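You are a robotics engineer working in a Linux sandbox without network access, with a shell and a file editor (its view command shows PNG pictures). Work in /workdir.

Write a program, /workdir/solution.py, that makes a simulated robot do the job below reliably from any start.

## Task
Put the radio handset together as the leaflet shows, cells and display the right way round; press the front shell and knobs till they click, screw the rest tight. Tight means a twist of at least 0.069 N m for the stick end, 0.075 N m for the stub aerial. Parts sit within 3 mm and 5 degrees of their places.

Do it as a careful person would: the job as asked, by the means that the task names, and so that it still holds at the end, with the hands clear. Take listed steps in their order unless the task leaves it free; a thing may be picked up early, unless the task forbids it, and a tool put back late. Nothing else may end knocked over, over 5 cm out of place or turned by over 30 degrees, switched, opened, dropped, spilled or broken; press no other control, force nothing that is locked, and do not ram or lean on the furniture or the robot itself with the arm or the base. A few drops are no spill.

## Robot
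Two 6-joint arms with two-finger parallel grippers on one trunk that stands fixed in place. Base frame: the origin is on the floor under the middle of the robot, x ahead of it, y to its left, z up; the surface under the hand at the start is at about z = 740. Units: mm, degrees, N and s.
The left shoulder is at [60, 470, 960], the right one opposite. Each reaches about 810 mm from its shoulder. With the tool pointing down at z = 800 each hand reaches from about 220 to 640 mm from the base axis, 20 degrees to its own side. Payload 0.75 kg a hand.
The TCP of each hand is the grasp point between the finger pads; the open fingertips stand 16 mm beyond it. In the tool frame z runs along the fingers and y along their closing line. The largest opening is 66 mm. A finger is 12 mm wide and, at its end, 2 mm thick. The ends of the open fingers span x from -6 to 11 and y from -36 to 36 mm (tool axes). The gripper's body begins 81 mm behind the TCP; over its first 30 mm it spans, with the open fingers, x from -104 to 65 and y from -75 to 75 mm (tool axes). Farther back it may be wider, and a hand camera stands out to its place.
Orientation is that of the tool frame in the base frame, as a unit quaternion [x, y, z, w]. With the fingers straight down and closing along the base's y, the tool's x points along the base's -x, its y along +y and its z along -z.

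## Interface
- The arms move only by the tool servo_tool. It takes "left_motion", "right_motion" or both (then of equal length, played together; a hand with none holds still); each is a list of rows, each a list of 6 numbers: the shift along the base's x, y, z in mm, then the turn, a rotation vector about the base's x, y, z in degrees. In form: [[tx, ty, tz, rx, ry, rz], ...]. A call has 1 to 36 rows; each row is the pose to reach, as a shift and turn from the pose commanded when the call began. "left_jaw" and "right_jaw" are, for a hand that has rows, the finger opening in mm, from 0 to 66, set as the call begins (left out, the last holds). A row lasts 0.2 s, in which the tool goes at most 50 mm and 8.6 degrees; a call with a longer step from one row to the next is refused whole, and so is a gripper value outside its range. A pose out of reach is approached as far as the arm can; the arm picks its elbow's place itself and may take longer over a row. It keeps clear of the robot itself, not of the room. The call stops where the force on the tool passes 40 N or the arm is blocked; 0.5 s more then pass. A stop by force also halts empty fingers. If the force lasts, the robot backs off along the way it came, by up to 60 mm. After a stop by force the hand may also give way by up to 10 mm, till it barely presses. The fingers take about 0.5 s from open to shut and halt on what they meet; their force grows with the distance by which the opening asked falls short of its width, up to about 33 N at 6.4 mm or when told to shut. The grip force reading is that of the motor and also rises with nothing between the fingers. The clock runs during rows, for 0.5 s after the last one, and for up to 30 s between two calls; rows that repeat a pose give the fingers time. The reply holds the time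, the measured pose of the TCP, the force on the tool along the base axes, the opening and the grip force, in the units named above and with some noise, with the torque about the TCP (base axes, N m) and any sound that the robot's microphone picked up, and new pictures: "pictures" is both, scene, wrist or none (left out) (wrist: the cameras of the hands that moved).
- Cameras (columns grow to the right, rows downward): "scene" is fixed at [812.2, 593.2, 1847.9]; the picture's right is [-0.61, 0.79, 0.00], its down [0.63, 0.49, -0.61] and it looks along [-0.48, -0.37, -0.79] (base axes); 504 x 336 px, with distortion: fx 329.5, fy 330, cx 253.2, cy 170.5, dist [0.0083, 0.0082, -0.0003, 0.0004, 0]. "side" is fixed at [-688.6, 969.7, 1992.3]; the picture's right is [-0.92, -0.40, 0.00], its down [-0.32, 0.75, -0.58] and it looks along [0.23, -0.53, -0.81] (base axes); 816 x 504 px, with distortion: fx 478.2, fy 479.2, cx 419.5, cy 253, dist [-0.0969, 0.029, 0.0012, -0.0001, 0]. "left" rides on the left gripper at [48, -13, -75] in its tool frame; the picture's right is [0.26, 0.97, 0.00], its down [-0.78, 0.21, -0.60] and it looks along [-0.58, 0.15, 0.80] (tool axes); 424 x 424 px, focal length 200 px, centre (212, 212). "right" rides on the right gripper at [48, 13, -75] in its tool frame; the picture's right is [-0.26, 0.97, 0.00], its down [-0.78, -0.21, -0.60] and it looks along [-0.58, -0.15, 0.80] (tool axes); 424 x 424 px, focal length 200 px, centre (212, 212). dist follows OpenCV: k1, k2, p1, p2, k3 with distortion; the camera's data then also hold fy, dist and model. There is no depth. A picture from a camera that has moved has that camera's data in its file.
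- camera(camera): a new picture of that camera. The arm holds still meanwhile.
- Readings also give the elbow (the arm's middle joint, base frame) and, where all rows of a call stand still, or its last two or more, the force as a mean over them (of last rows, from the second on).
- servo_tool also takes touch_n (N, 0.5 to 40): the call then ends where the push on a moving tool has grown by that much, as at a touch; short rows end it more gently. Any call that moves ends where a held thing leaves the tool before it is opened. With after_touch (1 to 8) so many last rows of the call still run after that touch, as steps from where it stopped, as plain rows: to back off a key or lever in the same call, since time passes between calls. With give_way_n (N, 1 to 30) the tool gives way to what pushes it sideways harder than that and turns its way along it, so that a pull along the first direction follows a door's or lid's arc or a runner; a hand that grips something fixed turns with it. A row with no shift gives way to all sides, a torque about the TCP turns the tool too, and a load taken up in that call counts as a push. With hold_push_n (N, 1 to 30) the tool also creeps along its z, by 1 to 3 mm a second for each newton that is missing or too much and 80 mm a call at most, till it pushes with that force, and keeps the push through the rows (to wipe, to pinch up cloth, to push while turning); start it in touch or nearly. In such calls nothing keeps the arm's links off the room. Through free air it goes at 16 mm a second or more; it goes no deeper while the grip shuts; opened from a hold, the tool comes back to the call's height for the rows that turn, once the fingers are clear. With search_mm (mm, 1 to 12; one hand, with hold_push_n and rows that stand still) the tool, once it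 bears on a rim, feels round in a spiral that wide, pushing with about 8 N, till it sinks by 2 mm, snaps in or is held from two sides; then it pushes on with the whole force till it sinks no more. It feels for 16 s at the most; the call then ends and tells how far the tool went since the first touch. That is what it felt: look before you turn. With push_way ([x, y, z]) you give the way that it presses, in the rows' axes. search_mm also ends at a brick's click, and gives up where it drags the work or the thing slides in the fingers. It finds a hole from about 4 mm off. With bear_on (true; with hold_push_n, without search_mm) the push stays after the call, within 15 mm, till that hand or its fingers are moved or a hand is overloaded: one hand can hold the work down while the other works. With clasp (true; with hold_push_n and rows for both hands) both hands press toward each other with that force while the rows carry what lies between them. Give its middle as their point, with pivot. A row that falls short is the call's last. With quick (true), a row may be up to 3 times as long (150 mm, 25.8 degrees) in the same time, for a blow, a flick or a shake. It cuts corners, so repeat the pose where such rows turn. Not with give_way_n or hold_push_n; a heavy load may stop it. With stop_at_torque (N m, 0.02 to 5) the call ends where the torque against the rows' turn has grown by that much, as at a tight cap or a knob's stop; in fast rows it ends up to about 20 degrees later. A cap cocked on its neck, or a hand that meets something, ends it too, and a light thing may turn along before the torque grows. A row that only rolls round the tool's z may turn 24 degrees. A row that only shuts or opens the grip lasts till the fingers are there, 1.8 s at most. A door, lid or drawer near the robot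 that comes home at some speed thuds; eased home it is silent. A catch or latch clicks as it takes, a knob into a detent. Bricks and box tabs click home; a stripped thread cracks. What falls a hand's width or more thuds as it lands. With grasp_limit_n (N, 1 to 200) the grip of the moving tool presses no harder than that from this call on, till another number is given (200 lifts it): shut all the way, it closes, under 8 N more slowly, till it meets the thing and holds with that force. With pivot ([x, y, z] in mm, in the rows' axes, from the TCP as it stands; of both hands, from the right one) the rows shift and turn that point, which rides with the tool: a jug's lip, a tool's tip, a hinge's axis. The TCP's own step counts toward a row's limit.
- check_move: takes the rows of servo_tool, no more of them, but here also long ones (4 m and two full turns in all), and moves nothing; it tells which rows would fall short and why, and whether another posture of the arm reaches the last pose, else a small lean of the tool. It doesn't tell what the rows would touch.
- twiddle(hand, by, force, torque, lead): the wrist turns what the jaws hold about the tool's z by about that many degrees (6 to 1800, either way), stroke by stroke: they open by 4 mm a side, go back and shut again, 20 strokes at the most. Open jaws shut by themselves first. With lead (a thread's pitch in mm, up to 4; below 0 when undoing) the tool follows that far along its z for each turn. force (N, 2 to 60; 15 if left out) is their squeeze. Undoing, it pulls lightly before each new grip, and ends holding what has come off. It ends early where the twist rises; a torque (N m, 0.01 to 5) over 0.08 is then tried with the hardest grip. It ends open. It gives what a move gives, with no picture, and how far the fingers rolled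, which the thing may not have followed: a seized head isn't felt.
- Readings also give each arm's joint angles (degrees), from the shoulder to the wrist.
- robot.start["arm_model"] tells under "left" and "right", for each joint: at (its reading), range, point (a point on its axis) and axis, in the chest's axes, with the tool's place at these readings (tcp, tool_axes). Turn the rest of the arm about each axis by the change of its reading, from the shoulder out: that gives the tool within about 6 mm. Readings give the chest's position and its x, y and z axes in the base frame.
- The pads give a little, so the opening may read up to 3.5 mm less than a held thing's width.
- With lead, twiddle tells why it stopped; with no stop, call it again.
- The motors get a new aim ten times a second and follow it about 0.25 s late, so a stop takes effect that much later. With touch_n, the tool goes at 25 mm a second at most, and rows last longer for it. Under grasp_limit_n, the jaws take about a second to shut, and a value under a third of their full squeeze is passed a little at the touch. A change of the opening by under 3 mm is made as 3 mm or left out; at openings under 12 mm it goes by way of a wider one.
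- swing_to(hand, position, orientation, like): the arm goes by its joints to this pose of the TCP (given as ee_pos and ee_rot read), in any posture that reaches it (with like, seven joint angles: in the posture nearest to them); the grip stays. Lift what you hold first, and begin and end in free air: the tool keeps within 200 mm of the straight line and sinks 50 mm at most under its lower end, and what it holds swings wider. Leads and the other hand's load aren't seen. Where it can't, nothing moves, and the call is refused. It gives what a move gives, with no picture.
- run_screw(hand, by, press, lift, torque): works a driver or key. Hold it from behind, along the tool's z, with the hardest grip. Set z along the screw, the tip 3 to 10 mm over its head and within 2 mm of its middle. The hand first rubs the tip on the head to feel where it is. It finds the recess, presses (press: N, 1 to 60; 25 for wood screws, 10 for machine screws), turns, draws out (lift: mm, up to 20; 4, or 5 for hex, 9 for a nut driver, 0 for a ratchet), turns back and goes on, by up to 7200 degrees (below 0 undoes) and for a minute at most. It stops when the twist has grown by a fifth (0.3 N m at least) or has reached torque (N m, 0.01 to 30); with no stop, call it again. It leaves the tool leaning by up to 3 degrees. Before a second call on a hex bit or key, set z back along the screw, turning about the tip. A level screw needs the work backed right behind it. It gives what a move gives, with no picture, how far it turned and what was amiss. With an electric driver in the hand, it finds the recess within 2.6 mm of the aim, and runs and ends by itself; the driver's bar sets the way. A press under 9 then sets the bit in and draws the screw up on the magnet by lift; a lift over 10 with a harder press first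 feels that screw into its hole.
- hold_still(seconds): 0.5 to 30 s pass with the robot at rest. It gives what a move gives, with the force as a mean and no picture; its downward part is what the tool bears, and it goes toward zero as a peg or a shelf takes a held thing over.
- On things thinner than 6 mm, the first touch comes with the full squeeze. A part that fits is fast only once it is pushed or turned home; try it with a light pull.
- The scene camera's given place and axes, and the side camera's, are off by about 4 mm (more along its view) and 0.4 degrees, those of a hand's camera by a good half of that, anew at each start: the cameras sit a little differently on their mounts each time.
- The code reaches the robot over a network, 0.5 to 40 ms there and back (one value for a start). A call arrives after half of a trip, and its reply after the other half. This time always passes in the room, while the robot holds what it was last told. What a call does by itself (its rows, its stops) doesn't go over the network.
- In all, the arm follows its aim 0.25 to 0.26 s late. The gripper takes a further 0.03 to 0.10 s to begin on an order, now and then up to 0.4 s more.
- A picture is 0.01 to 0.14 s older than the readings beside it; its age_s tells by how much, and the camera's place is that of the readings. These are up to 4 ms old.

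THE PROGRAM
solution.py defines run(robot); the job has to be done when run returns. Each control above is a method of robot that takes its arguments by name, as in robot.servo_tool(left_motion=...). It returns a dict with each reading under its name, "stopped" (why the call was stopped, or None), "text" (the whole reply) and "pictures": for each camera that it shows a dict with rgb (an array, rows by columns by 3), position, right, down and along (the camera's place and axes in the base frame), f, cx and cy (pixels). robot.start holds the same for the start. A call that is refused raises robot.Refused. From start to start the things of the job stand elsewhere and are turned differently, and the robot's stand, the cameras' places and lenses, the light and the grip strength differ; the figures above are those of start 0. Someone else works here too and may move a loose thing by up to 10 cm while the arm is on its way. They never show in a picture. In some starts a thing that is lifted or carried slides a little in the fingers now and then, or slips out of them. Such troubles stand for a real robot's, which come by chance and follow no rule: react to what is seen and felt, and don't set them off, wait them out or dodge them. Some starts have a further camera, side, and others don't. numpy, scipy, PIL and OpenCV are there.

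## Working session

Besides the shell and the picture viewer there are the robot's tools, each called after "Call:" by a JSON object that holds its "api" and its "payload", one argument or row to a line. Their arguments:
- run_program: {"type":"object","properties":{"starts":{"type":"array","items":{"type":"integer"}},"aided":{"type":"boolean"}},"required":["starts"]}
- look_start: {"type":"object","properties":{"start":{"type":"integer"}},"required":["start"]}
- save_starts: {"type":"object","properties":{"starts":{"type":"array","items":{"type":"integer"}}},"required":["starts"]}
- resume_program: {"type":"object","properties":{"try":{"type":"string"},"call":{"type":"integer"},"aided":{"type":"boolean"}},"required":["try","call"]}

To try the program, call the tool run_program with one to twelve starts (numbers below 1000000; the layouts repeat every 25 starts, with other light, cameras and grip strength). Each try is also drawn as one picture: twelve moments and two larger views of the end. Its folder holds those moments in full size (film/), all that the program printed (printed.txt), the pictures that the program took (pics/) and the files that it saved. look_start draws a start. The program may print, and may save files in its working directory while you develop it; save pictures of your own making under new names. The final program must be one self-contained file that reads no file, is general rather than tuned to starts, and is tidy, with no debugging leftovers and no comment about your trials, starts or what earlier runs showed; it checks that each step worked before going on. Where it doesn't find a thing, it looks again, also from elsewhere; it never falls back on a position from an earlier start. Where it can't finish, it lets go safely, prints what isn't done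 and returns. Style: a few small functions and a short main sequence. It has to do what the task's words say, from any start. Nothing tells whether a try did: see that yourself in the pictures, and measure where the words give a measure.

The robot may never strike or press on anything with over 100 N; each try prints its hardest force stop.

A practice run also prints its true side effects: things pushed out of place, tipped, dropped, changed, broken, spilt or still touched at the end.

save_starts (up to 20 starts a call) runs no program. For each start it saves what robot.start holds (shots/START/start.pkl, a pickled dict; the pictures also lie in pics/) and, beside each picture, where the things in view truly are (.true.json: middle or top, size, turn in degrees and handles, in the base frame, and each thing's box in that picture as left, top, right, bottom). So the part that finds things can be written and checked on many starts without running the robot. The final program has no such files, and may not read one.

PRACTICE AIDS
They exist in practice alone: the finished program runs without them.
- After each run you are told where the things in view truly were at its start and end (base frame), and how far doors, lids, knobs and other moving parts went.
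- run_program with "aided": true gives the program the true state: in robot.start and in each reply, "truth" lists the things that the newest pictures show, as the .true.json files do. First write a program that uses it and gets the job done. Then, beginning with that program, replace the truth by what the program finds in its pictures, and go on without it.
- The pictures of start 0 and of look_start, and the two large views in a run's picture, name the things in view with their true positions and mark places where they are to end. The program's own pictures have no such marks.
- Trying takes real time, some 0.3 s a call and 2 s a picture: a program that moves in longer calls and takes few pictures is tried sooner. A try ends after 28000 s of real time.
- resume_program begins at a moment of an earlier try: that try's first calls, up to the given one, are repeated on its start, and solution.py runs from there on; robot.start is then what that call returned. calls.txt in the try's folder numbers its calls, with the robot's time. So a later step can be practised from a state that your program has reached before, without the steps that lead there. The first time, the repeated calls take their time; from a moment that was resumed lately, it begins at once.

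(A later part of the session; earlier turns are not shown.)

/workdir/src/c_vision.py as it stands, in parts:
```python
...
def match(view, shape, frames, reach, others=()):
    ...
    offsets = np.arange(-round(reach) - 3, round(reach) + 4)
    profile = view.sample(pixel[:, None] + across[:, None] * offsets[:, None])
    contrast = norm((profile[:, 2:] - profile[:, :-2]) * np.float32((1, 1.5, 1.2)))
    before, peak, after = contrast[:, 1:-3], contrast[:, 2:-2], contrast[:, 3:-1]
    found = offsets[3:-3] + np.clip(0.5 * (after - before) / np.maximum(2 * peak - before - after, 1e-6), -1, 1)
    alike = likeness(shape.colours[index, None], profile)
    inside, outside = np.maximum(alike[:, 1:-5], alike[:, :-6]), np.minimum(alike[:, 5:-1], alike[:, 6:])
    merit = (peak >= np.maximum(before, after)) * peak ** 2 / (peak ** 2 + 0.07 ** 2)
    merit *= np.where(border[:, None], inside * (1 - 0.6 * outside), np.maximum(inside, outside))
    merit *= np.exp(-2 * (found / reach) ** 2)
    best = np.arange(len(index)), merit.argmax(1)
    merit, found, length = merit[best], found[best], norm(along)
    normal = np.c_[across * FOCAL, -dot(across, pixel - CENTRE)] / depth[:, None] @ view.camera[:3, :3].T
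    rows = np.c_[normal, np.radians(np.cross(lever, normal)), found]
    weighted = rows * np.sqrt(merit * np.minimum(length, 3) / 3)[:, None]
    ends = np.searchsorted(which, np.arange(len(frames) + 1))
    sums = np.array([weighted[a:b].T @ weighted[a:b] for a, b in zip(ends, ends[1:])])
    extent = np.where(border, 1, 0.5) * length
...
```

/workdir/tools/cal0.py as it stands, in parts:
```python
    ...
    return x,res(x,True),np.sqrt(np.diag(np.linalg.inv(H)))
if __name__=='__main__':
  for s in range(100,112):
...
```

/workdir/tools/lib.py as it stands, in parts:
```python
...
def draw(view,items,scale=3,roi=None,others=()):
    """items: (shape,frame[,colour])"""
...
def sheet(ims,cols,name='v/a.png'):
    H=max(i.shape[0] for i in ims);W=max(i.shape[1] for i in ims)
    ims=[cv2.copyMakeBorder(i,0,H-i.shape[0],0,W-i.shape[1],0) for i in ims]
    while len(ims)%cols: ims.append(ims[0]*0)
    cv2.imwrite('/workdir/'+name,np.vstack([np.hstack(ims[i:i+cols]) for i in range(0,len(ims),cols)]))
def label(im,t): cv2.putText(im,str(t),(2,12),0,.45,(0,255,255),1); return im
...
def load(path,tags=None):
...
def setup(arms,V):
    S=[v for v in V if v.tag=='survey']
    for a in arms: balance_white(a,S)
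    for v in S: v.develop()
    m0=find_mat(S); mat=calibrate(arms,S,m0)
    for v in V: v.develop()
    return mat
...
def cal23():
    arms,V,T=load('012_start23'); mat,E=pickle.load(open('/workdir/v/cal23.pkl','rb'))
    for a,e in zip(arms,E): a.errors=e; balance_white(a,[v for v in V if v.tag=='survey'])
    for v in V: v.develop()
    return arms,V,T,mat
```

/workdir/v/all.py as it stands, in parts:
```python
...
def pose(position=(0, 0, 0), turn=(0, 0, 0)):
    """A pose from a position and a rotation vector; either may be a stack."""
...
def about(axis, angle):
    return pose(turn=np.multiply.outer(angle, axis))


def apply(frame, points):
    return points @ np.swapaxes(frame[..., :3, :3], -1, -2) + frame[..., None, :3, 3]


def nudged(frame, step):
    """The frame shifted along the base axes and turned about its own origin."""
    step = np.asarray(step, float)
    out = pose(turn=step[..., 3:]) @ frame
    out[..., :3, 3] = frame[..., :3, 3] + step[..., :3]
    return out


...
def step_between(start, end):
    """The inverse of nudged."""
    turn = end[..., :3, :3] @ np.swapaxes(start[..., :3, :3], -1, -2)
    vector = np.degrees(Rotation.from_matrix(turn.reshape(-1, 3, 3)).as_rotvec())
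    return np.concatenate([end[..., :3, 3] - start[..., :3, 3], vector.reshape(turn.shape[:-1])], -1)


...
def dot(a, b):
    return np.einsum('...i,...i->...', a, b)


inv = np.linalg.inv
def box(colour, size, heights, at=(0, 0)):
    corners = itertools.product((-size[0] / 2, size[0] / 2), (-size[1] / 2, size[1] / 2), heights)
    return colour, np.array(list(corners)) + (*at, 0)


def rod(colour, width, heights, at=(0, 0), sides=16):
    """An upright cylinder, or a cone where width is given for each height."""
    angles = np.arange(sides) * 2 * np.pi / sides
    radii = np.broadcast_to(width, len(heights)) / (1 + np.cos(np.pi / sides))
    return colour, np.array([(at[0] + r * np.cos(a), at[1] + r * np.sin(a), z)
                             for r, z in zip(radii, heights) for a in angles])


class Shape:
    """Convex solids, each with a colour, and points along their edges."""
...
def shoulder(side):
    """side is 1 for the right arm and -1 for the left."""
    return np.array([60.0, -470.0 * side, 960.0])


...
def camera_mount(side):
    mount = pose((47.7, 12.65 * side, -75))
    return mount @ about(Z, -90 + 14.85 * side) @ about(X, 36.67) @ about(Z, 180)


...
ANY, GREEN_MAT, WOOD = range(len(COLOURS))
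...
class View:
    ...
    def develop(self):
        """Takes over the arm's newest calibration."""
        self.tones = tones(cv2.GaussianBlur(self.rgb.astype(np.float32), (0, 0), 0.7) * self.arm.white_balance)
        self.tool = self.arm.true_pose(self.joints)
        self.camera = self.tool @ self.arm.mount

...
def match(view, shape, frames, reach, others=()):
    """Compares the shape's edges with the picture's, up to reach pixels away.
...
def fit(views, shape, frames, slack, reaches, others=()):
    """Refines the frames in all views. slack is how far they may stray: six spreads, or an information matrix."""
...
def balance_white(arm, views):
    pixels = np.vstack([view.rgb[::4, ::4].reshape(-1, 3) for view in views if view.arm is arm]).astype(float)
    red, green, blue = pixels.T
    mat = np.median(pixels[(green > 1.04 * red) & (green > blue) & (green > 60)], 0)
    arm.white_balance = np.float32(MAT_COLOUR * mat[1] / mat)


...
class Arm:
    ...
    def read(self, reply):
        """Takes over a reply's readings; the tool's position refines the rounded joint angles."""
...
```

View /workdir/v/a.png

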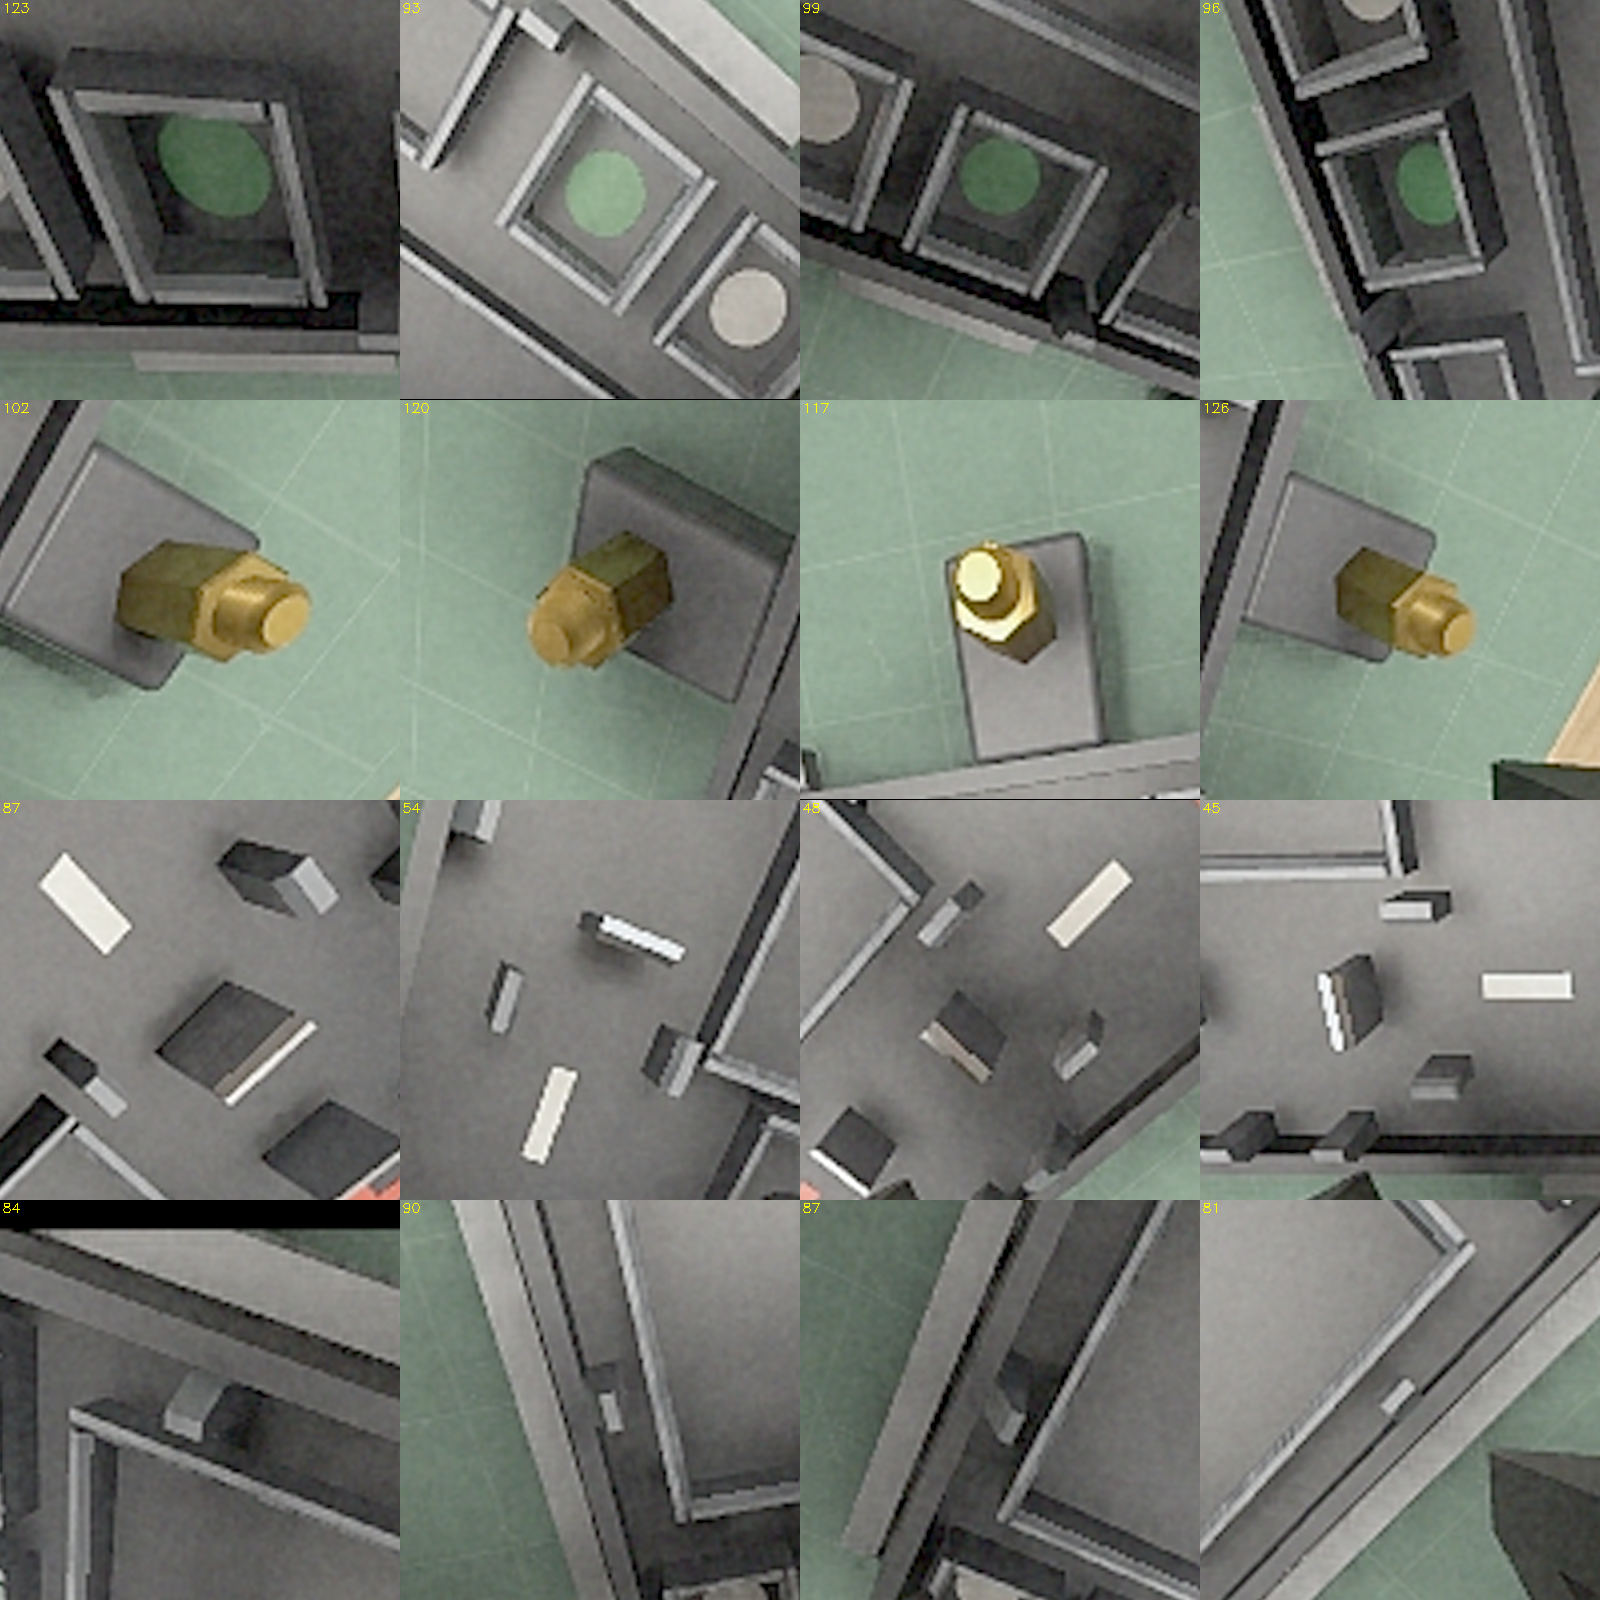

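```bash
cd /workdir && cat > tools/shellfit.py <<'E'
from lib import *
arms,V,T,mat=cal23(); B=[v for v in V if v.tag=='back']
def wall(col,half,length,top,centre,turn,p):
    prof=[(half,4),(half+p['t'],4),(half+p['t2'],top),(half+p['lead'],top),(half,top-p['drop'])]
    pts=np.array([(a,s*length,z) for a,z in prof for s in(-1,1)])
    return col,apply(pose((*centre,0),(0,0,turn)),pts)
def pocket(size,top,at,p):
    return [wall(ANY,size[k%2]/2+p['c'],size[1-k%2]/2+p['c']+p['t'],top,at,90*k,p) for k in range(4)]
def build(p,only=None):
    S={}
    S['rim']=[box(ANY,(p['rt'],166),(0,p['rz']),(s*(p['rx']-p['rt']/2),0)) for s in(1,-1)]+[box(ANY,(126,p['rt']),(0,p['rz']),(0,s*(p['ry']-p['rt']/2))) for s in(1,-1)]
    S['tog']=sum([pocket((14,14),p['tz'],(p['tx'],s*p[k]),p) for k in('y1','y2','y3') for s in(1,-1)],[])
    S['gim']=sum([pocket((50,50),p['gz'],(p['gx'],s*p['gy']),p) for s in(1,-1)],[])
    S['mid']=pocket((24,32),p['az'],(p['ax'],0),p)+pocket((28,40),p['dz'],(p['dx'],0),p)
    S['cell']=[box(ANY,(p['mw'],p['ml']),(4,p['mz']),(p['cx'],s*p['cy']+p['mo'])) for s in(1,-1)]+[box(ANY,z,(4,p['mz']),(p['cx'],s*p['cy']-p['mo'])) for s in(1,-1) for z in((p['mw'],p['ml']),(p['ml'],p['mw']))]
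    S['cell']+=[box(ANY,(p['ew'],p['et']),(4,p['ez']),(p['cx'],s*p['cy']+t*p['eo'])) for s in(1,-1) for t in(1,-1)]
    S['cell']+=[box(ANY,(p['pt'],p['pw']),(4,p['pz']),(p['cx']+u*p['px'],s*p['cy']+t*p['py'])) for s in(1,-1) for t in(1,-1) for u in(1,-1)]
    S['stud']=[box(ANY,(p['bx']-70,p['bw']),(0,p['bz']),(p['bx']/2+35,0)),rod(ANY,p['hw'],(p['bz'],p['hz']),(p['sx'],0),6),rod(ANY,(p['sw'],p['sw'],p['sw2']),(p['hz'],p['sz']-p['sc'],p['sz']),(p['sx'],0),12)]
    S['nest']=[box(ANY,(p['nt'],p['nl']),(0,p['nz']),(s*p['nx'],t*p['ny'])) for s in(1,-1) for t in(1,-1)]+[box(ANY,(p['nL'],p['nt']),(0,p['nz']),(0,s*(p['nx']+20))) for s in(1,-1)]
    S['guide']=[box(ANY,(p['ut'],p['uw']),(4,p['uz']),a) for s in(1,-1) for a in((p['ux'],s*p['u1']),(-p['ux'],s*p['u2']))]+[box(ANY,(p['uw'],p['ut']),(4,p['uz']),(x,s*(p['ux']+20))) for s in(1,-1) for x in(p['u3'],p['u4'])]
    return Shape(sum([S[k] for k in (only or S)],[]),3)
G=dict(rim=dict(rt=3,rz=12,rx=70,ry=90),tog=dict(tz=14,tx=54,y1=22,y2=50,y3=74,t=1.6,t2=2.6,lead=1.3,drop=2.5,c=.6),gim=dict(gz=12,gx=8,gy=52),mid=dict(az=10,ax=22,dz=12,dx=-14),
 cell=dict(mw=3,ml=12,mz=4.3,cx=-45,cy=47,mo=12,ew=10,et=1.5,ez=19,eo=34,pt=2,pw=6,pz=15,px=11,py=24),stud=dict(bx=95,bw=18,bz=10,hw=10,hz=26,sx=86,sw=7,sw2=4.5,sz=35,sc=1.5),nest=dict(nt=5,nl=29,nz=6,nx=73.5,ny=49,nL=108),guide=dict(ut=3,uw=4,uz=19,ux=65,u1=35,u2=8,u3=18,u4=-30))
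p={k:v for g in G.values() for k,v in g.items()}
if os.path.exists('v/shell.pkl'): p.update(pickle.load(open('v/shell.pkl','rb')))
F={v:mat for v in B}
def repose():
    sh=build(p); D=[]
    for v in B: F[v]=fit([v],sh,mat[None],[.4,.4,.4,.15,.15,.15],(3,2,2,1.5))[0][0]; D.append(step_between(mat,F[v]))
    print(np.mean(D,0),np.std(D,0)); return sh
def score(g,sh):
    s=build(p,[g]); r=sum(match(v,s,F[v][None],1.5)[2][0] for v in B); return r[0]/r[1]
if __name__=='__main__':
  for it in range(2):
    sh=repose()
    for g in G:
        best=score(g,sh)
        for k in G[g]:
            for st in ((.8,.3) if it==0 else (.3,.12)):
                for sg in(1,-1):
                    moved=False
                    for _ in range(6):
                        p[k]+=sg*st; s=score(g,sh) if not(k in('mz',) and p[k]<4.05) else 0
                        if s>best+1e-4: best=s; moved=True
                        else: p[k]-=sg*st; break
                    if moved: break
        print(g,'%.3f'%best,{k:round(p[k],2) for k in G[g]},flush=True)
  pickle.dump(p,open('v/shell.pkl','wb')); sh=repose()
  sheet([draw(v,[(sh,F[v])],2.6,(50,0,374,260)) for v in B if v.i in(45,81,87,117)],2)
E
time python tools/shellfit.py
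```

```text
[ 0.07  0.03 -0.13 -0.01 -0.08  0.05] [0.19 0.23 0.29 0.15 0.19 0.08]
rim 0.317 {'rt': 3.0, 'rz': 12.0, 'rx': 70.0, 'ry': 90.0}
tog 0.327 {'tz': 14.3, 'tx': 54.0, 'y1': 22.0, 'y2': 49.7, 'y3': 74.0, 't': 1.6, 't2': 1.0, 'lead': 1.3, 'drop': 0.9, 'c': 0.6}
gim 0.327 {'gz': 11.2, 'gx': 8.0, 'gy': 51.7}
mid 0.323 {'az': 11.3, 'ax': 22.3, 'dz': 12.5, 'dx': -14.0}
cell 0.333 {'mw': 3.5, 'ml': 12.5, 'mz': 4.3, 'cx': -45.0, 'cy': 47.0, 'mo': 12.0, 'ew': 9.5, 'et': 1.5, 'ez': 18.2, 'eo': 34.0, 'pt': 2.3, 'pw': 6.0, 'pz': 15.0, 'px': 11.0, 'py': 24.0}
stud 0.312 {'bx': 95.0, 'bw': 16.7, 'bz': 11.9, 'hw': 9.2, 'hz': 27.3, 'sx': 86.0, 'sw': 5.9, 'sw2': 3.4, 'sz': 35.3, 'sc': 1.5}
nest 0.244 {'nt': 5.8, 'nl': 28.2, 'nz': 6.5, 'nx': 73.5, 'ny': 49.3, 'nL': 109.1}
guide 0.252 {'ut': 4.3, 'uw': 4.0, 'uz': 18.7, 'ux': 65.0, 'u1': 35.0, 'u2': 8.0, 'u3': 18.0, 'u4': -30.0}
[ 0.09 -0.   -0.21 -0.01 -0.02  0.02] [0.17 0.17 0.24 0.13 0.11 0.09]
rim 0.333 {'rt': 3.12, 'rz': 12.0, 'rx': 70.0, 'ry': 90.0}
tog 0.336 {'tz': 14.42, 'tx': 54.0, 'y1': 22.0, 'y2': 49.82, 'y3': 73.7, 't': 1.6, 't2': 1.12, 'lead': 1.3, 'drop': 0.9, 'c': 0.72}
gim 0.340 {'gz': 11.08, 'gx': 8.12, 'gy': 51.88}
mid 0.333 {'az': 11.3, 'ax': 22.3, 'dz': 13.22, 'dx': -14.0}
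cell 0.354 {'mw': 3.5, 'ml': 12.62, 'mz': 4.3, 'cx': -44.88, 'cy': 47.0, 'mo': 12.0, 'ew': 9.32, 'et': 1.98, 'ez': 18.02, 'eo': 34.12, 'pt': 2.42, 'pw': 6.12, 'pz': 15.0, 'px': 11.0, 'py': 24.0}
stud 0.340 {'bx': 94.1, 'bw': 17.12, 'bz': 11.9, 'hw': 9.08, 'hz': 27.48, 'sx': 86.0, 'sw': 5.78, 'sw2': 3.4, 'sz': 35.3, 'sc': 1.2}
nest 0.250 {'nt': 5.98, 'nl': 28.32, 'nz': 6.32, 'nx': 73.5, 'ny': 49.18, 'nL': 109.28}
guide 0.271 {'ut': 4.18, 'uw': 4.24, 'uz': 18.7, 'ux': 64.88, 'u1': 35.0, 'u2': 7.88, 'u3': 18.0, 'u4': -29.76}
[ 0.07 -0.05 -0.24  0.01  0.    0.02] [0.19 0.19 0.21 0.15 0.14 0.1 ]
real	0m50.178s
user	0m44.308s
sys	0m1.962s
```

View /workdir/v/a.png

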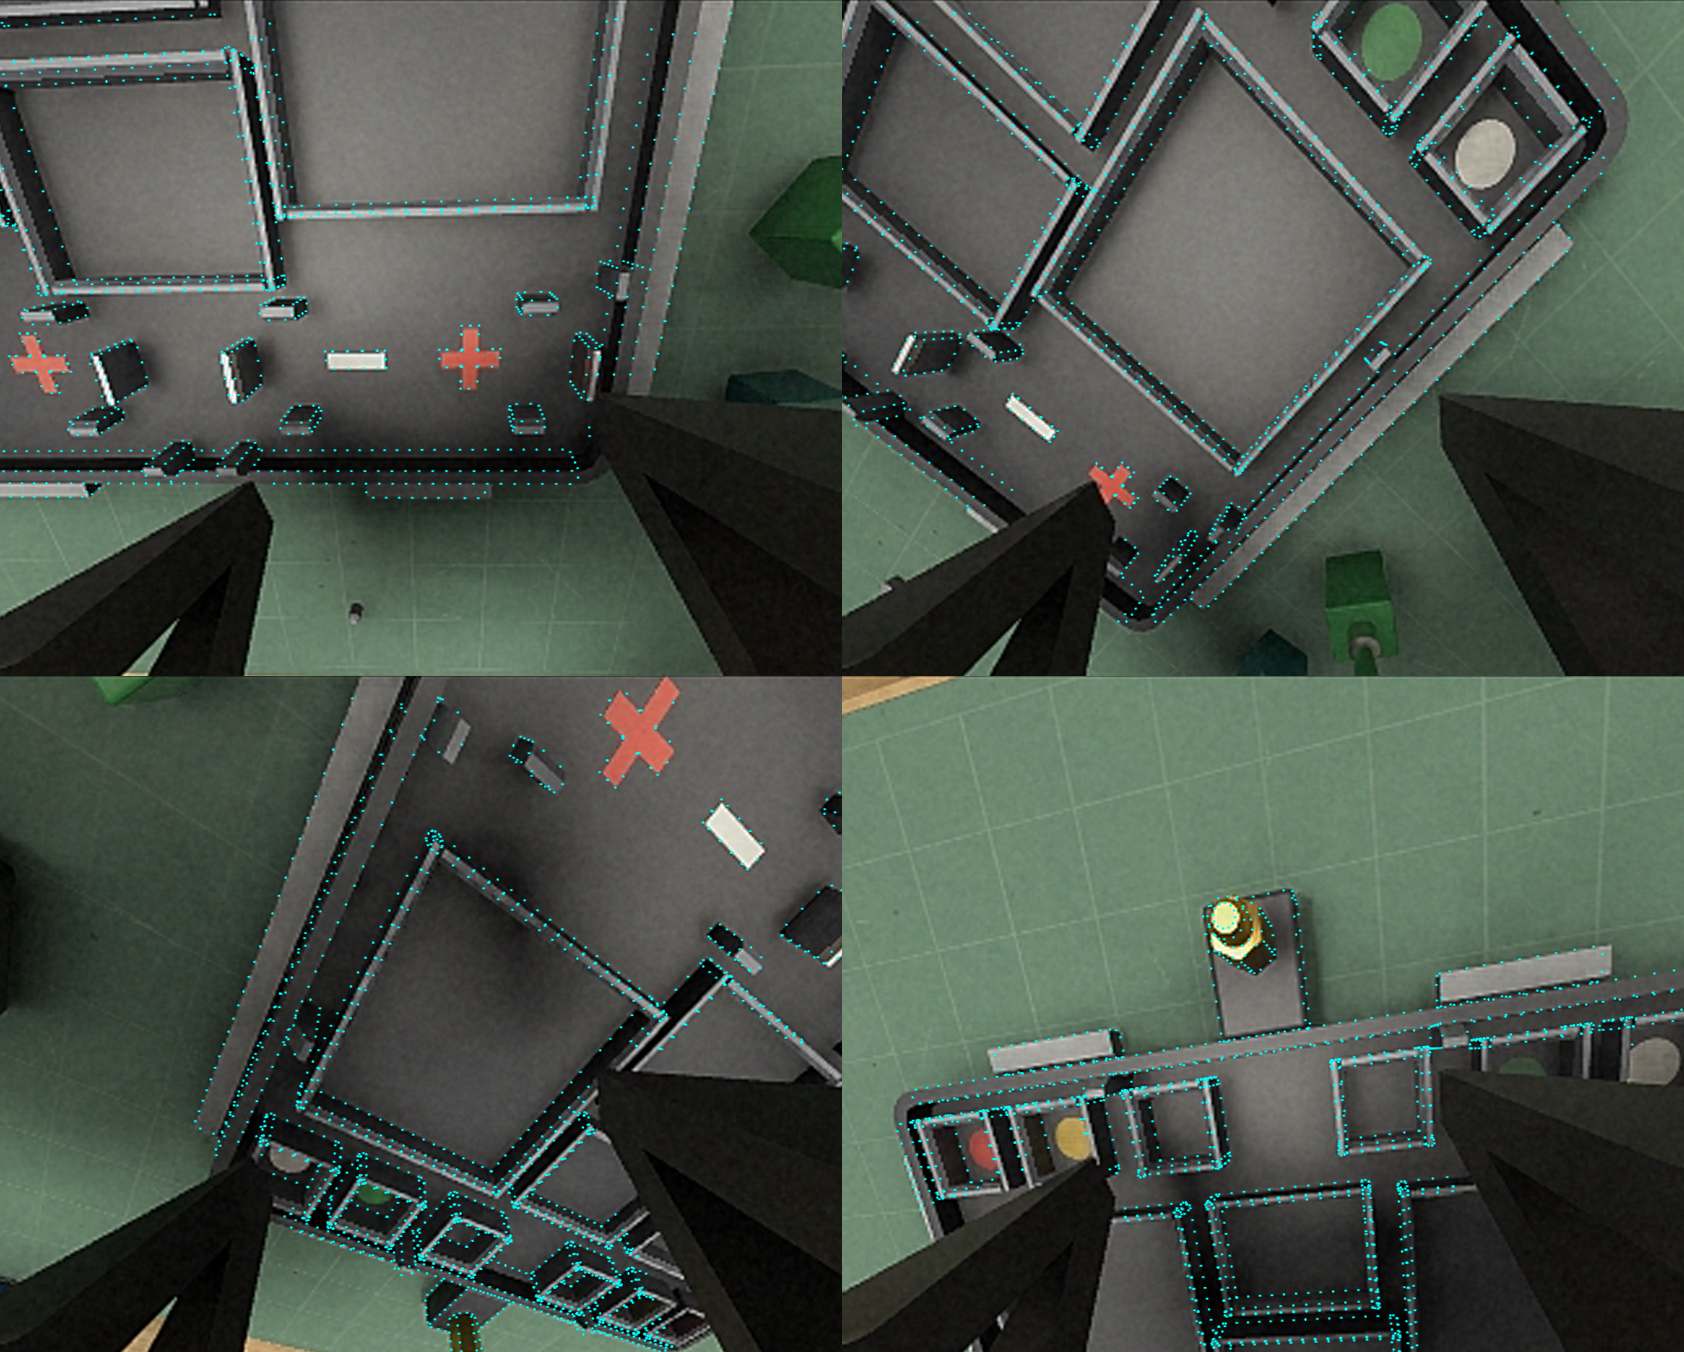

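```bash
cd /workdir && cat > tools/t3.py <<'E'
from lib import *
arms,V,T,mat=cal23(); ims=[]
for v in V:
    if v.tag=='finger' and v.arm.side>0 and round(v.opening/2) in(33,20,7,0):
        im=draw(v,[],1,None); ims.append(label((255*(im/255.)**.5).astype(np.uint8),v.opening))
for v in V:
    if v.tag=='gripper': im=draw(v,[],1,None); ims.append(label((255*(im/255.)**.6).astype(np.uint8),v.i))
sheet(ims,4)
E
python tools/t3.py
```

```text
(no output)
```

View /workdir/v/a.png

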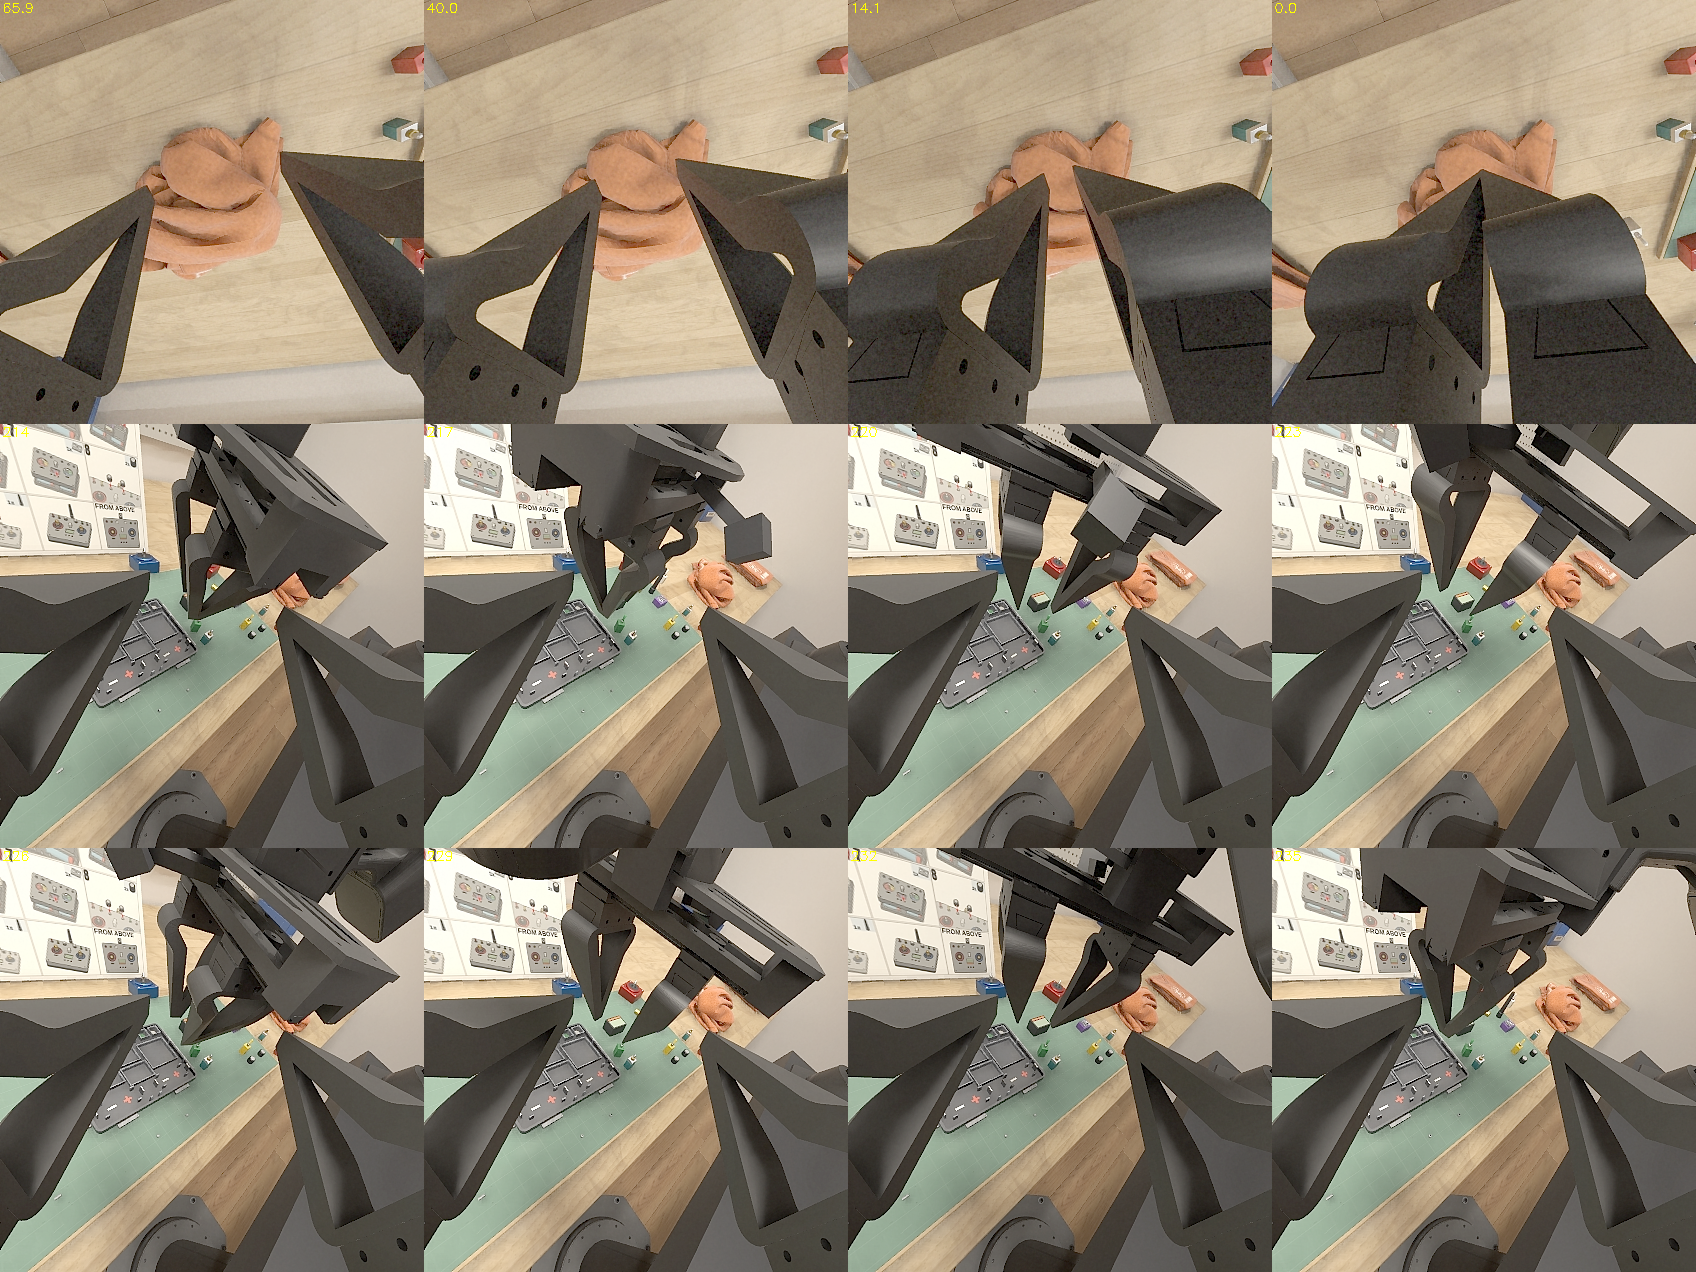

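```bash
cd /workdir && cat > src/b_models.py <<'E'
# ---------------------------------------------------------------- models

COLOURS = dict(any=((0, 9), (-9, 9), (-9, 9)),
               mat=((4.2, 5.4), (-0.24, -0.08), (0.08, 0.22)),
               wood=((4.4, 5.5), (0.12, 0.26), (0.2, 0.36)),
               black=((0, 4.3), (-0.08, 0.1), (-0.08, 0.1)),
               grey=((0, 9), (-0.04, 0.07), (-0.05, 0.08)))
COLOUR_RANGES = np.array(list(COLOURS.values()), np.float32)
ANY, GREEN_MAT, WOOD, BLACK, GREY = range(len(COLOURS))
SIGNS = (1, -1)

FINGER = Shape([(BLACK, np.array([(x, y, z) for xs, ys, z in [((-2.5, 9.5), (0, 2), 16), ((-28, 28), (0, 24), -50),
                                                               ((-28, 28), (0, 24), -81)] for x in xs for y in ys]))], 3)


def finger_poses(tool, opening):
    return [tool @ np.diag([1, sign, 1, 1]) @ pose((0, opening / 2, 0)) for sign in SIGNS]


def frame_walls(size, wall, heights, at=(0, 0), colour=GREY):
    """Four walls round an opening of the given size."""
    return [box(colour, np.where(axis, wall, np.add(size, 2 * wall)), heights, at + sign * axis * np.add(size, wall) / 2)
            for axis in np.eye(2) for sign in SIGNS]


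FLOOR = 4.0
POCKETS = [((15.2, 15.2), 14, (54, sign * y)) for sign in SIGNS for y in (22, 50, 74)] + \
          [((51.2, 51.2), 12, (8, sign * 52)) for sign in SIGNS] + \
          [((25.2, 33.2), 11, (22, 0)), ((29.2, 41.2), 13, (-14, 0))]
BACK_SHELL = Shape(
    [box(GREY, (138, 178), (0, FLOOR))] + frame_walls((134, 174), 3, (0, 12))
    + [wall for size, top, at in POCKETS for wall in frame_walls(size, 2, (FLOOR, top), at)]
    + [box(GREY, (9.5, 1.6), (FLOOR, 18), (-45, y)) for y in (-81, -13, 13, 81)]
    + [box(GREY, (2.2, 6), (FLOOR, 15), (x, y)) for x in (-34, -56) for y in (-71, -23, 23, 71)]
    + [box(GREY, (3.5, 4), (FLOOR, 19), (x, sign * y)) for sign in SIGNS
       for x, y in ((65, 35), (-65, 8), (18, 85), (-30, 85))]
    + [box(ANY, (3.2, 12.2), (FLOOR, 4.3), (-45, y)) for y in (-59, -35, 35, 59)]
    + [box(ANY, (12.2, 3.2), (FLOOR, 4.3), (-45, y)) for y in (-59, 35)]
    + [box(GREY, (24.5, 17.5), (0, 12), (82.3, 0)), rod(ANY, 9.2, (12, 27.3), (86, 0), 6),
       rod(ANY, (6, 6, 3.6), (27.3, 34, 35.2), (86, 0), 12)], 3)
NEST = [box(GREY, (5.3, 28), (0, 6), (a * 73.5, b * 49)) for a in SIGNS for b in SIGNS] + \
       [box(GREY, (108, 5.3), (0, 6), (0, sign * 93.5)) for sign in SIGNS]
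MAT = Shape([box(GREEN_MAT, (290.6, 640.6), (-0.05, 0))], 6)
BENCH = Shape(MAT.solids + NEST + BACK_SHELL.solids, 5)


E
python - <<'E'
s=open('/workdir/src/c_vision.py').read()
s=s.replace("""    merit *= np.where(border[:, None], inside * (1 - 0.6 * outside), np.maximum(inside, outside))
""","""    apart = 0.6 * ~np.isin(shape.colours[index, None], (ANY, GREY))
    merit *= np.where(border[:, None], inside * (1 - apart * outside), np.maximum(inside, outside))
""")
open('/workdir/src/c_vision.py','w').write(s)
E
cat > tools/t1.py <<'E'
from lib import *
C={}
for s in range(100,112):
    arms,V,T=load(f'011_start{s}'); t=time.time(); mat=setup(arms,V); C[s]=(mat,[a.errors for a in arms])
    sc=sum(match(v,MAT,mat[None],1.5)[2][0] for v in V);  s2=sum(match(v,BACK_SHELL,mat[None],1.5)[2][0] for v in V)
    print(s,step_between(np.eye(4),mat)[[0,1,5]],arms[0].errors,arms[1].errors,'%.2f %.2f %.1fs'%(sc[0]/sc[1],s2[0]/s2[1],time.time()-t))
pickle.dump(C,open('v/cal.pkl','wb'))
E
python tools/t1.py
```

```text
100 [505.27  80.6    0.08] [ 1.47  0.28 -0.05 -3.2   0.4   3.9   0.49 -0.05 -2.56 -0.14  0.28  0.02] [ 0.97  0.03 -0.2  -2.52  1.8  -1.81  1.03 -0.05 -1.24  0.07 -0.21  0.  ] 0.56 0.55 4.2s
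101 [557.35  30.     0.08] [ 0.23 -0.09 -0.07 -0.24  0.78  3.34  1.73  0.84  1.09  0.09  0.09  0.01] [-0.63 -0.28  0.14  1.8   0.89  5.44 -5.06  1.25  4.72 -0.01 -0.3  -0.02] 0.71 0.56 4.0s
102 [458.72  77.58  -0.28] [ 1.96  0.28 -0.06 -6.02  0.65  0.23  1.95  0.6  -4.87 -0.33  0.01 -0.  ] [ 1.18 -0.05 -0.07 -2.01 -0.44  2.1  -0.65 -0.02  0.26  0.4   0.1  -0.01] 0.58 0.50 3.5s
103 [459.85 -24.17  -0.53] [-0.78  0.18 -0.46  0.64  2.19  2.57 -2.46 -1.38  1.24  0.04 -0.08  0.02] [-0.21 -0.19 -0.04  2.24 -1.13  1.35  0.34 -1.47 -2.58  0.31 -0.18  0.01] 0.66 0.56 3.5s
104 [508.55  30.1   -0.12] [-0.43 -0.07  0.17  1.06  0.43 -0.18  1.6   2.89  0.   -0.12 -0.2  -0.04] [ 1.03  0.36 -0.2  -2.76  0.05 -0.94  1.71 -0.17 -2.15  0.15  0.13  0.  ] 0.71 0.57 3.5s
105 [505.31  28.97   0.09] [ 1.52  0.58 -0.27 -4.07  0.73  4.02 -0.81  1.49 -0.39 -0.24 -0.07 -0.01] [ 0.02 -0.03  0.02  0.24  1.31  1.9  -0.73  0.09 -3.45  0.14 -0.13 -0.01] 0.74 0.55 3.4s
106 [ 513.3  -118.4     0.27] [ 0.65  0.03 -0.07 -1.08 -1.43 -1.76  2.34 -0.81 -1.85  0.03 -0.03  0.01] [-1.07  0.09 -0.23  2.13  0.35 -3.65  0.37 -1.66  0.24  0.07 -0.06  0.04] 0.71 0.57 3.4s
107 [459.18 -16.74   0.34] [-0.78 -0.22 -0.27  3.25  0.27  1.33 -0.24  1.24 -0.95  0.02  0.03 -0.01] [-1.38 -0.31  0.28  2.32  1.29  0.06 -2.94 -0.54 -0.08 -0.29 -0.01  0.02] 0.66 0.53 3.4s
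108 [ 455.81 -116.04    0.52] [ 0.95 -0.41  0.43 -0.72 -0.34  1.79  3.54  2.51 -2.32  0.1   0.04 -0.02] [-0.72  0.48 -0.29 -0.02  3.38  1.18  0.51  0.02 -1.11 -0.06 -0.04 -0.01] 0.73 0.51 3.4s
109 [562.03 -69.46   0.02] [-0.38 -0.04 -0.29  1.4  -0.23  1.35  0.63 -1.07  0.07 -0.   -0.04  0.02] [ 0.03 -0.07 -0.08 -0.19 -0.25 -1.18  0.69  1.21 -1.26  0.24  0.07 -0.02] 0.71 0.54 3.5s
110 [513.81 -69.18   0.04] [-0.64 -0.18 -0.1   1.98 -0.71  2.21  3.76  0.06 -0.07 -0.01  0.13  0.02] [-0.84  0.12 -0.17  1.77 -0.61  3.49  2.33 -0.48 -2.99 -0.03 -0.07 -0.02] 0.70 0.57 3.5s
111 [508.89 -68.13   0.27] [ 0.23 -0.14  0.3   0.08 -0.75 -1.37  2.26 -0.68  0.4  -0.24 -0.05  0.01] [-0.89  0.01 -0.14  1.5   1.56  1.83 -1.03  0.06 -0.47  0.06 -0.08 -0.  ] 0.79 0.58 3.6s
```

```bash
cd /workdir && cat > tools/t4.py <<'E'
from lib import *
from scipy.optimize import least_squares
C=pickle.load(open('v/cal.pkl','rb')); D=[]
if not os.path.exists('v/meas.pkl'):
  for s in list(range(100,112))+[23]:
    if s==23: arms,V,T,mat=cal23(); V=[v for v in V if v.tag in('survey','back')]
    else:
        arms,V,T=load(f'011_start{s}'); mat,E=C[s]
        for a,e in zip(arms,E): a.errors=e; balance_white(a,V)
    true=pose((np.round((mat[0,3]-10)/50)*50+10,np.round((mat[1,3]-30)/50)*50+30,754))
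    for a in arms:
        M=[]
        for v in V:
            if v.arm is a:
                v.develop(); f,sc,I=fit([v],BENCH,mat[None],[2,2,2,.5,.5,.5],(5,3,3,2,2,2)); M.append((v.joints,inv(f[0])@v.camera,I[0]))
        D.append((s,a.side,true,M,a.errors))
  pickle.dump(D,open('v/meas.pkl','wb'))
D=pickle.load(open('v/meas.pkl','rb'))
W=np.diag([.2]*3+[.04]*3)**2
def fk(side,q,L):
    links=[(Z*side,q[:,0],0),(Y,q[:,1]+11.23,305.84+L[0]),(Y,q[:,2]-11.23,300.05+L[1]),(Z*side,q[:,3],0),(Y,q[:,4],199.8),(Z*side,q[:,5],0)]; f=np.eye(4)
    for ax,an,l in links: f=f@about(ax,an); f[...,:3,3]+=f[...,:3,2]*l
    return f
def run(ex,show=False):
    tot=0;n=0;XS=[]
    sig=np.r_[2,1,1,3,2,3,[2]*3,[.25]*3,[5*('t' in ex)]*3,[.5*('r' in ex)]*2,[3*('l' in ex)]*2,[1*('s' in ex)]*3,[.01*('g' in ex)]*6]+1e-6
    for s,side,true,M,e in D:
        q=np.array([m[0] for m in M]); cm=np.array([m[1] for m in M]); Ws=[]
        for m in M:
            I=inv(np.eye(6)+m[2]@W)@m[2]; w,U=np.linalg.eigh((I+I.T)/2); Ws.append((U*np.sqrt(np.maximum(w,0))).T)
        Ws=np.array(Ws); a=np.sin(np.radians(q[:,1]+11.23)); b=np.radians(q[:,1]+q[:,2]); hz=np.sin(b)*np.cos(np.radians(q[:,4]))+np.cos(b)*np.sin(np.radians(q[:,4]))*np.cos(np.radians(q[:,3])); b=np.sin(b)
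        def res(z):
            x=z*sig; qq=q+x[:6]+(q-[45,20,0,0,60,0])*x[22:28]; qq[:,1]+=x[19]*(a+.8*b+.2*hz-1.4); qq[:,2]+=x[20]*(b+.3*hz-1); qq[:,4]+=x[21]*hz
            cam=pose(shoulder(side)+x[12:15],(x[15],x[16],0))@fk(side,qq,x[17:19])@nudged(camera_mount(side),x[6:12])
            return np.r_[dot(Ws,step_between(true,cam@inv(cm))[:,None]).ravel(),z]
        r=least_squares(res,np.r_[e,np.zeros(16)]/sig,method='lm'); tot+=2*r.cost; XS.append(r.x*sig)
        if show: print(s,side,'%.0f'%(2*r.cost),(r.x*sig)[sig>1e-5])
    XS=np.array(XS)[:,sig>1e-5]; print(ex,'%.0f'%tot,'mean',XS.mean(0)[6:],'sd',XS.std(0)[6:])
for ex in ('','t','r','l','s','g','tr','tl','ts'): run(ex)
run('t',True)
E
python tools/t4.py
```

```text
 7495 mean [ 0.43  0.13 -0.8   0.02 -0.02  0.  ] sd [2.09 1.2  2.11 0.21 0.13 0.02]
t 2283 mean [ 0.42  0.04 -0.64  0.02 -0.03  0.    1.19  0.08  0.21] sd [2.05 1.14 2.01 0.16 0.13 0.02 3.94 1.59 1.2 ]
r 6217 mean [ 0.37  0.13 -0.78  0.02 -0.01  0.   -0.05 -0.12] sd [2.1  1.18 1.98 0.21 0.14 0.02 0.35 0.43]
l 4347 mean [ 0.41  0.07 -0.76  0.01 -0.02  0.    0.3   0.31] sd [2.05 1.15 2.02 0.2  0.14 0.02 1.07 1.67]
s 5228 mean [ 0.56  0.09 -0.87  0.01 -0.05  0.   -0.09  0.   -0.01] sd [1.9  1.2  2.09 0.19 0.15 0.02 0.28 0.5  0.24]
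g 3702 mean [ 0.62  0.08 -1.06  0.01 -0.06  0.   -0.   -0.   -0.    0.    0.    0.  ] sd [1.91 1.17 1.93 0.19 0.16 0.02 0.   0.   0.   0.   0.   0.  ]
tr 1610 mean [ 0.41  0.04 -0.64  0.02 -0.03  0.    1.11  0.08  0.08 -0.   -0.05] sd [2.04 1.15 1.98 0.16 0.14 0.02 3.9  1.75 0.91 0.2  0.31]
tl 1998 mean [ 0.46  0.04 -0.65  0.02 -0.04  0.    1.52  0.11  0.13 -0.39 -0.22] sd [2.07 1.14 2.03 0.17 0.13 0.02 4.2  1.82 1.12 0.65 0.99]
ts 2025 mean [ 0.43  0.05 -0.59  0.02 -0.03  0.    1.07  0.05  0.38 -0.07  0.28 -0.07] sd [2.03 1.13 2.03 0.17 0.14 0.02 4.3  1.59 1.14 0.2  0.37 0.2 ]
100 1 76 [ 1.1   0.4  -0.27 -3.21  0.53  3.64  0.27 -0.22 -2.55 -0.08  0.32  0.03  1.95  2.18  0.04]
100 -1 68 [ 0.9   0.04 -0.34 -2.58  1.92 -1.9   1.27 -0.3  -1.46 -0.02 -0.24  0.01  4.19 -1.53 -1.06]
101 1 58 [ 0.14 -0.04 -0.09 -0.23  0.74  3.34  1.94  1.01  1.27  0.13  0.07  0.02  1.79  0.64  0.46]
101 -1 114 [-0.49 -0.5   0.2   1.79  0.93  5.5  -5.02  1.05  4.72  0.   -0.35 -0.03  3.5   0.94 -1.73]
102 1 141 [ 1.99  0.25  0.05 -5.96  0.68  0.05  2.14  0.9  -5.37 -0.2   0.02 -0.    3.67  2.63 -0.53]
102 -1 111 [ 0.58  0.07 -0.42 -2.1  -0.25  1.82 -0.61  0.07 -0.03  0.28  0.14 -0.01 -3.24 -2.32 -0.79]
103 1 72 [-0.13  0.   -0.3   0.67  2.17  2.64 -2.32 -1.57  0.94 -0.06 -0.11  0.03  5.42 -0.4  -1.03]
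103 -1 88 [-0.84 -0.   -0.34  2.25 -1.06  1.27  0.64 -1.69 -3.4   0.28 -0.17  0.01 -5.78  0.43 -0.72]
104 1 50 [-0.33  0.09  0.17  1.03  0.34 -0.19  1.72  2.63  1.31 -0.14 -0.25 -0.03  2.25 -0.77  2.71]
104 -1 105 [ 0.79  0.62 -0.32 -2.77 -0.01 -1.05  1.75  0.09 -1.19  0.11  0.14  0.   -0.43 -1.8   2.67]
105 1 147 [ 1.23  0.82 -0.49 -4.08  0.76  3.83 -1.05  1.08  0.76 -0.22 -0.05  0.01  2.07  3.1   2.17]
105 -1 53 [-0.09  0.15 -0.19  0.19  1.42  1.75 -0.71  0.09 -3.5   0.06 -0.11 -0.01  4.05 -0.01  0.64]
106 1 47 [ 0.34  0.16 -0.15 -1.08 -1.47 -1.78  2.38 -0.87 -1.5   0.04 -0.03  0.01 -5.53  0.66  1.08]
106 -1 37 [-0.73  0.05 -0.12  2.15  0.3  -3.61  0.36 -1.57  0.38  0.1  -0.07  0.04  0.31  1.19  0.21]
107 1 85 [-0.9  -0.19 -0.37  3.23  0.24  1.51  0.22  1.31 -1.51 -0.11 -0.01 -0.01 -1.7  -2.94 -0.95]
107 -1 49 [-0.73 -0.35  0.44  2.35  1.21  0.31 -2.98 -0.66 -0.44 -0.19 -0.02  0.02  6.03  1.54  0.27]
108 1 84 [ 0.32 -0.31  0.24 -0.74 -0.34  1.69  3.97  2.59 -2.23  0.16 -0.01 -0.01 -0.46  0.25 -0.32]
108 -1 76 [-0.    0.46 -0.11  0.08  3.4   1.32  0.48 -0.48 -1.   -0.08 -0.05 -0.   12.33  0.99  0.39]
109 1 154 [-0.33 -0.2  -0.23  1.32 -0.24  1.49  0.49 -0.59 -0.29  0.02  0.    0.02 -2.14 -0.51 -1.21]
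109 -1 37 [ 0.09 -0.03 -0.07 -0.17 -0.28 -1.17  0.98  1.18 -1.49  0.25  0.04 -0.01 -1.46  0.21  0.1 ]
110 1 88 [-0.55 -0.21 -0.02  2.01 -0.8   2.31  3.83  0.06  0.09 -0.07  0.12  0.03 -3.52 -1.76  0.26]
110 -1 94 [-0.63  0.27 -0.12  1.79 -0.74  3.59  2.58 -0.47 -2.96  0.03 -0.08 -0.03 -2.24  1.12  1.61]
111 1 65 [ 0.03 -0.05  0.3   0.09 -0.85 -1.35  2.13 -1.04  0.98 -0.32 -0.03  0.01 -0.85 -0.54  1.43]
111 -1 51 [-0.45 -0.   -0.01  1.52  1.51  1.94 -1.13  0.34 -0.41  0.17 -0.07 -0.01  5.21  1.47  0.72]
23 1 288 [ 0.29  0.06  0.08 -0.79  0.75 -0.26  0.09 -1.05  0.94 -0.02  0.08  0.01  3.23  0.45  0.62]
23 -1 44 [ 1.02  0.36 -0.6  -3.49  1.49  1.69 -2.48 -0.91  1.33  0.31 -0.09  0.01  2.3  -3.17 -1.63]
t 2283 mean [ 0.42  0.04 -0.64  0.02 -0.03  0.    1.19  0.08  0.21] sd [2.05 1.14 2.01 0.16 0.13 0.02 3.94 1.59 1.2 ]
```

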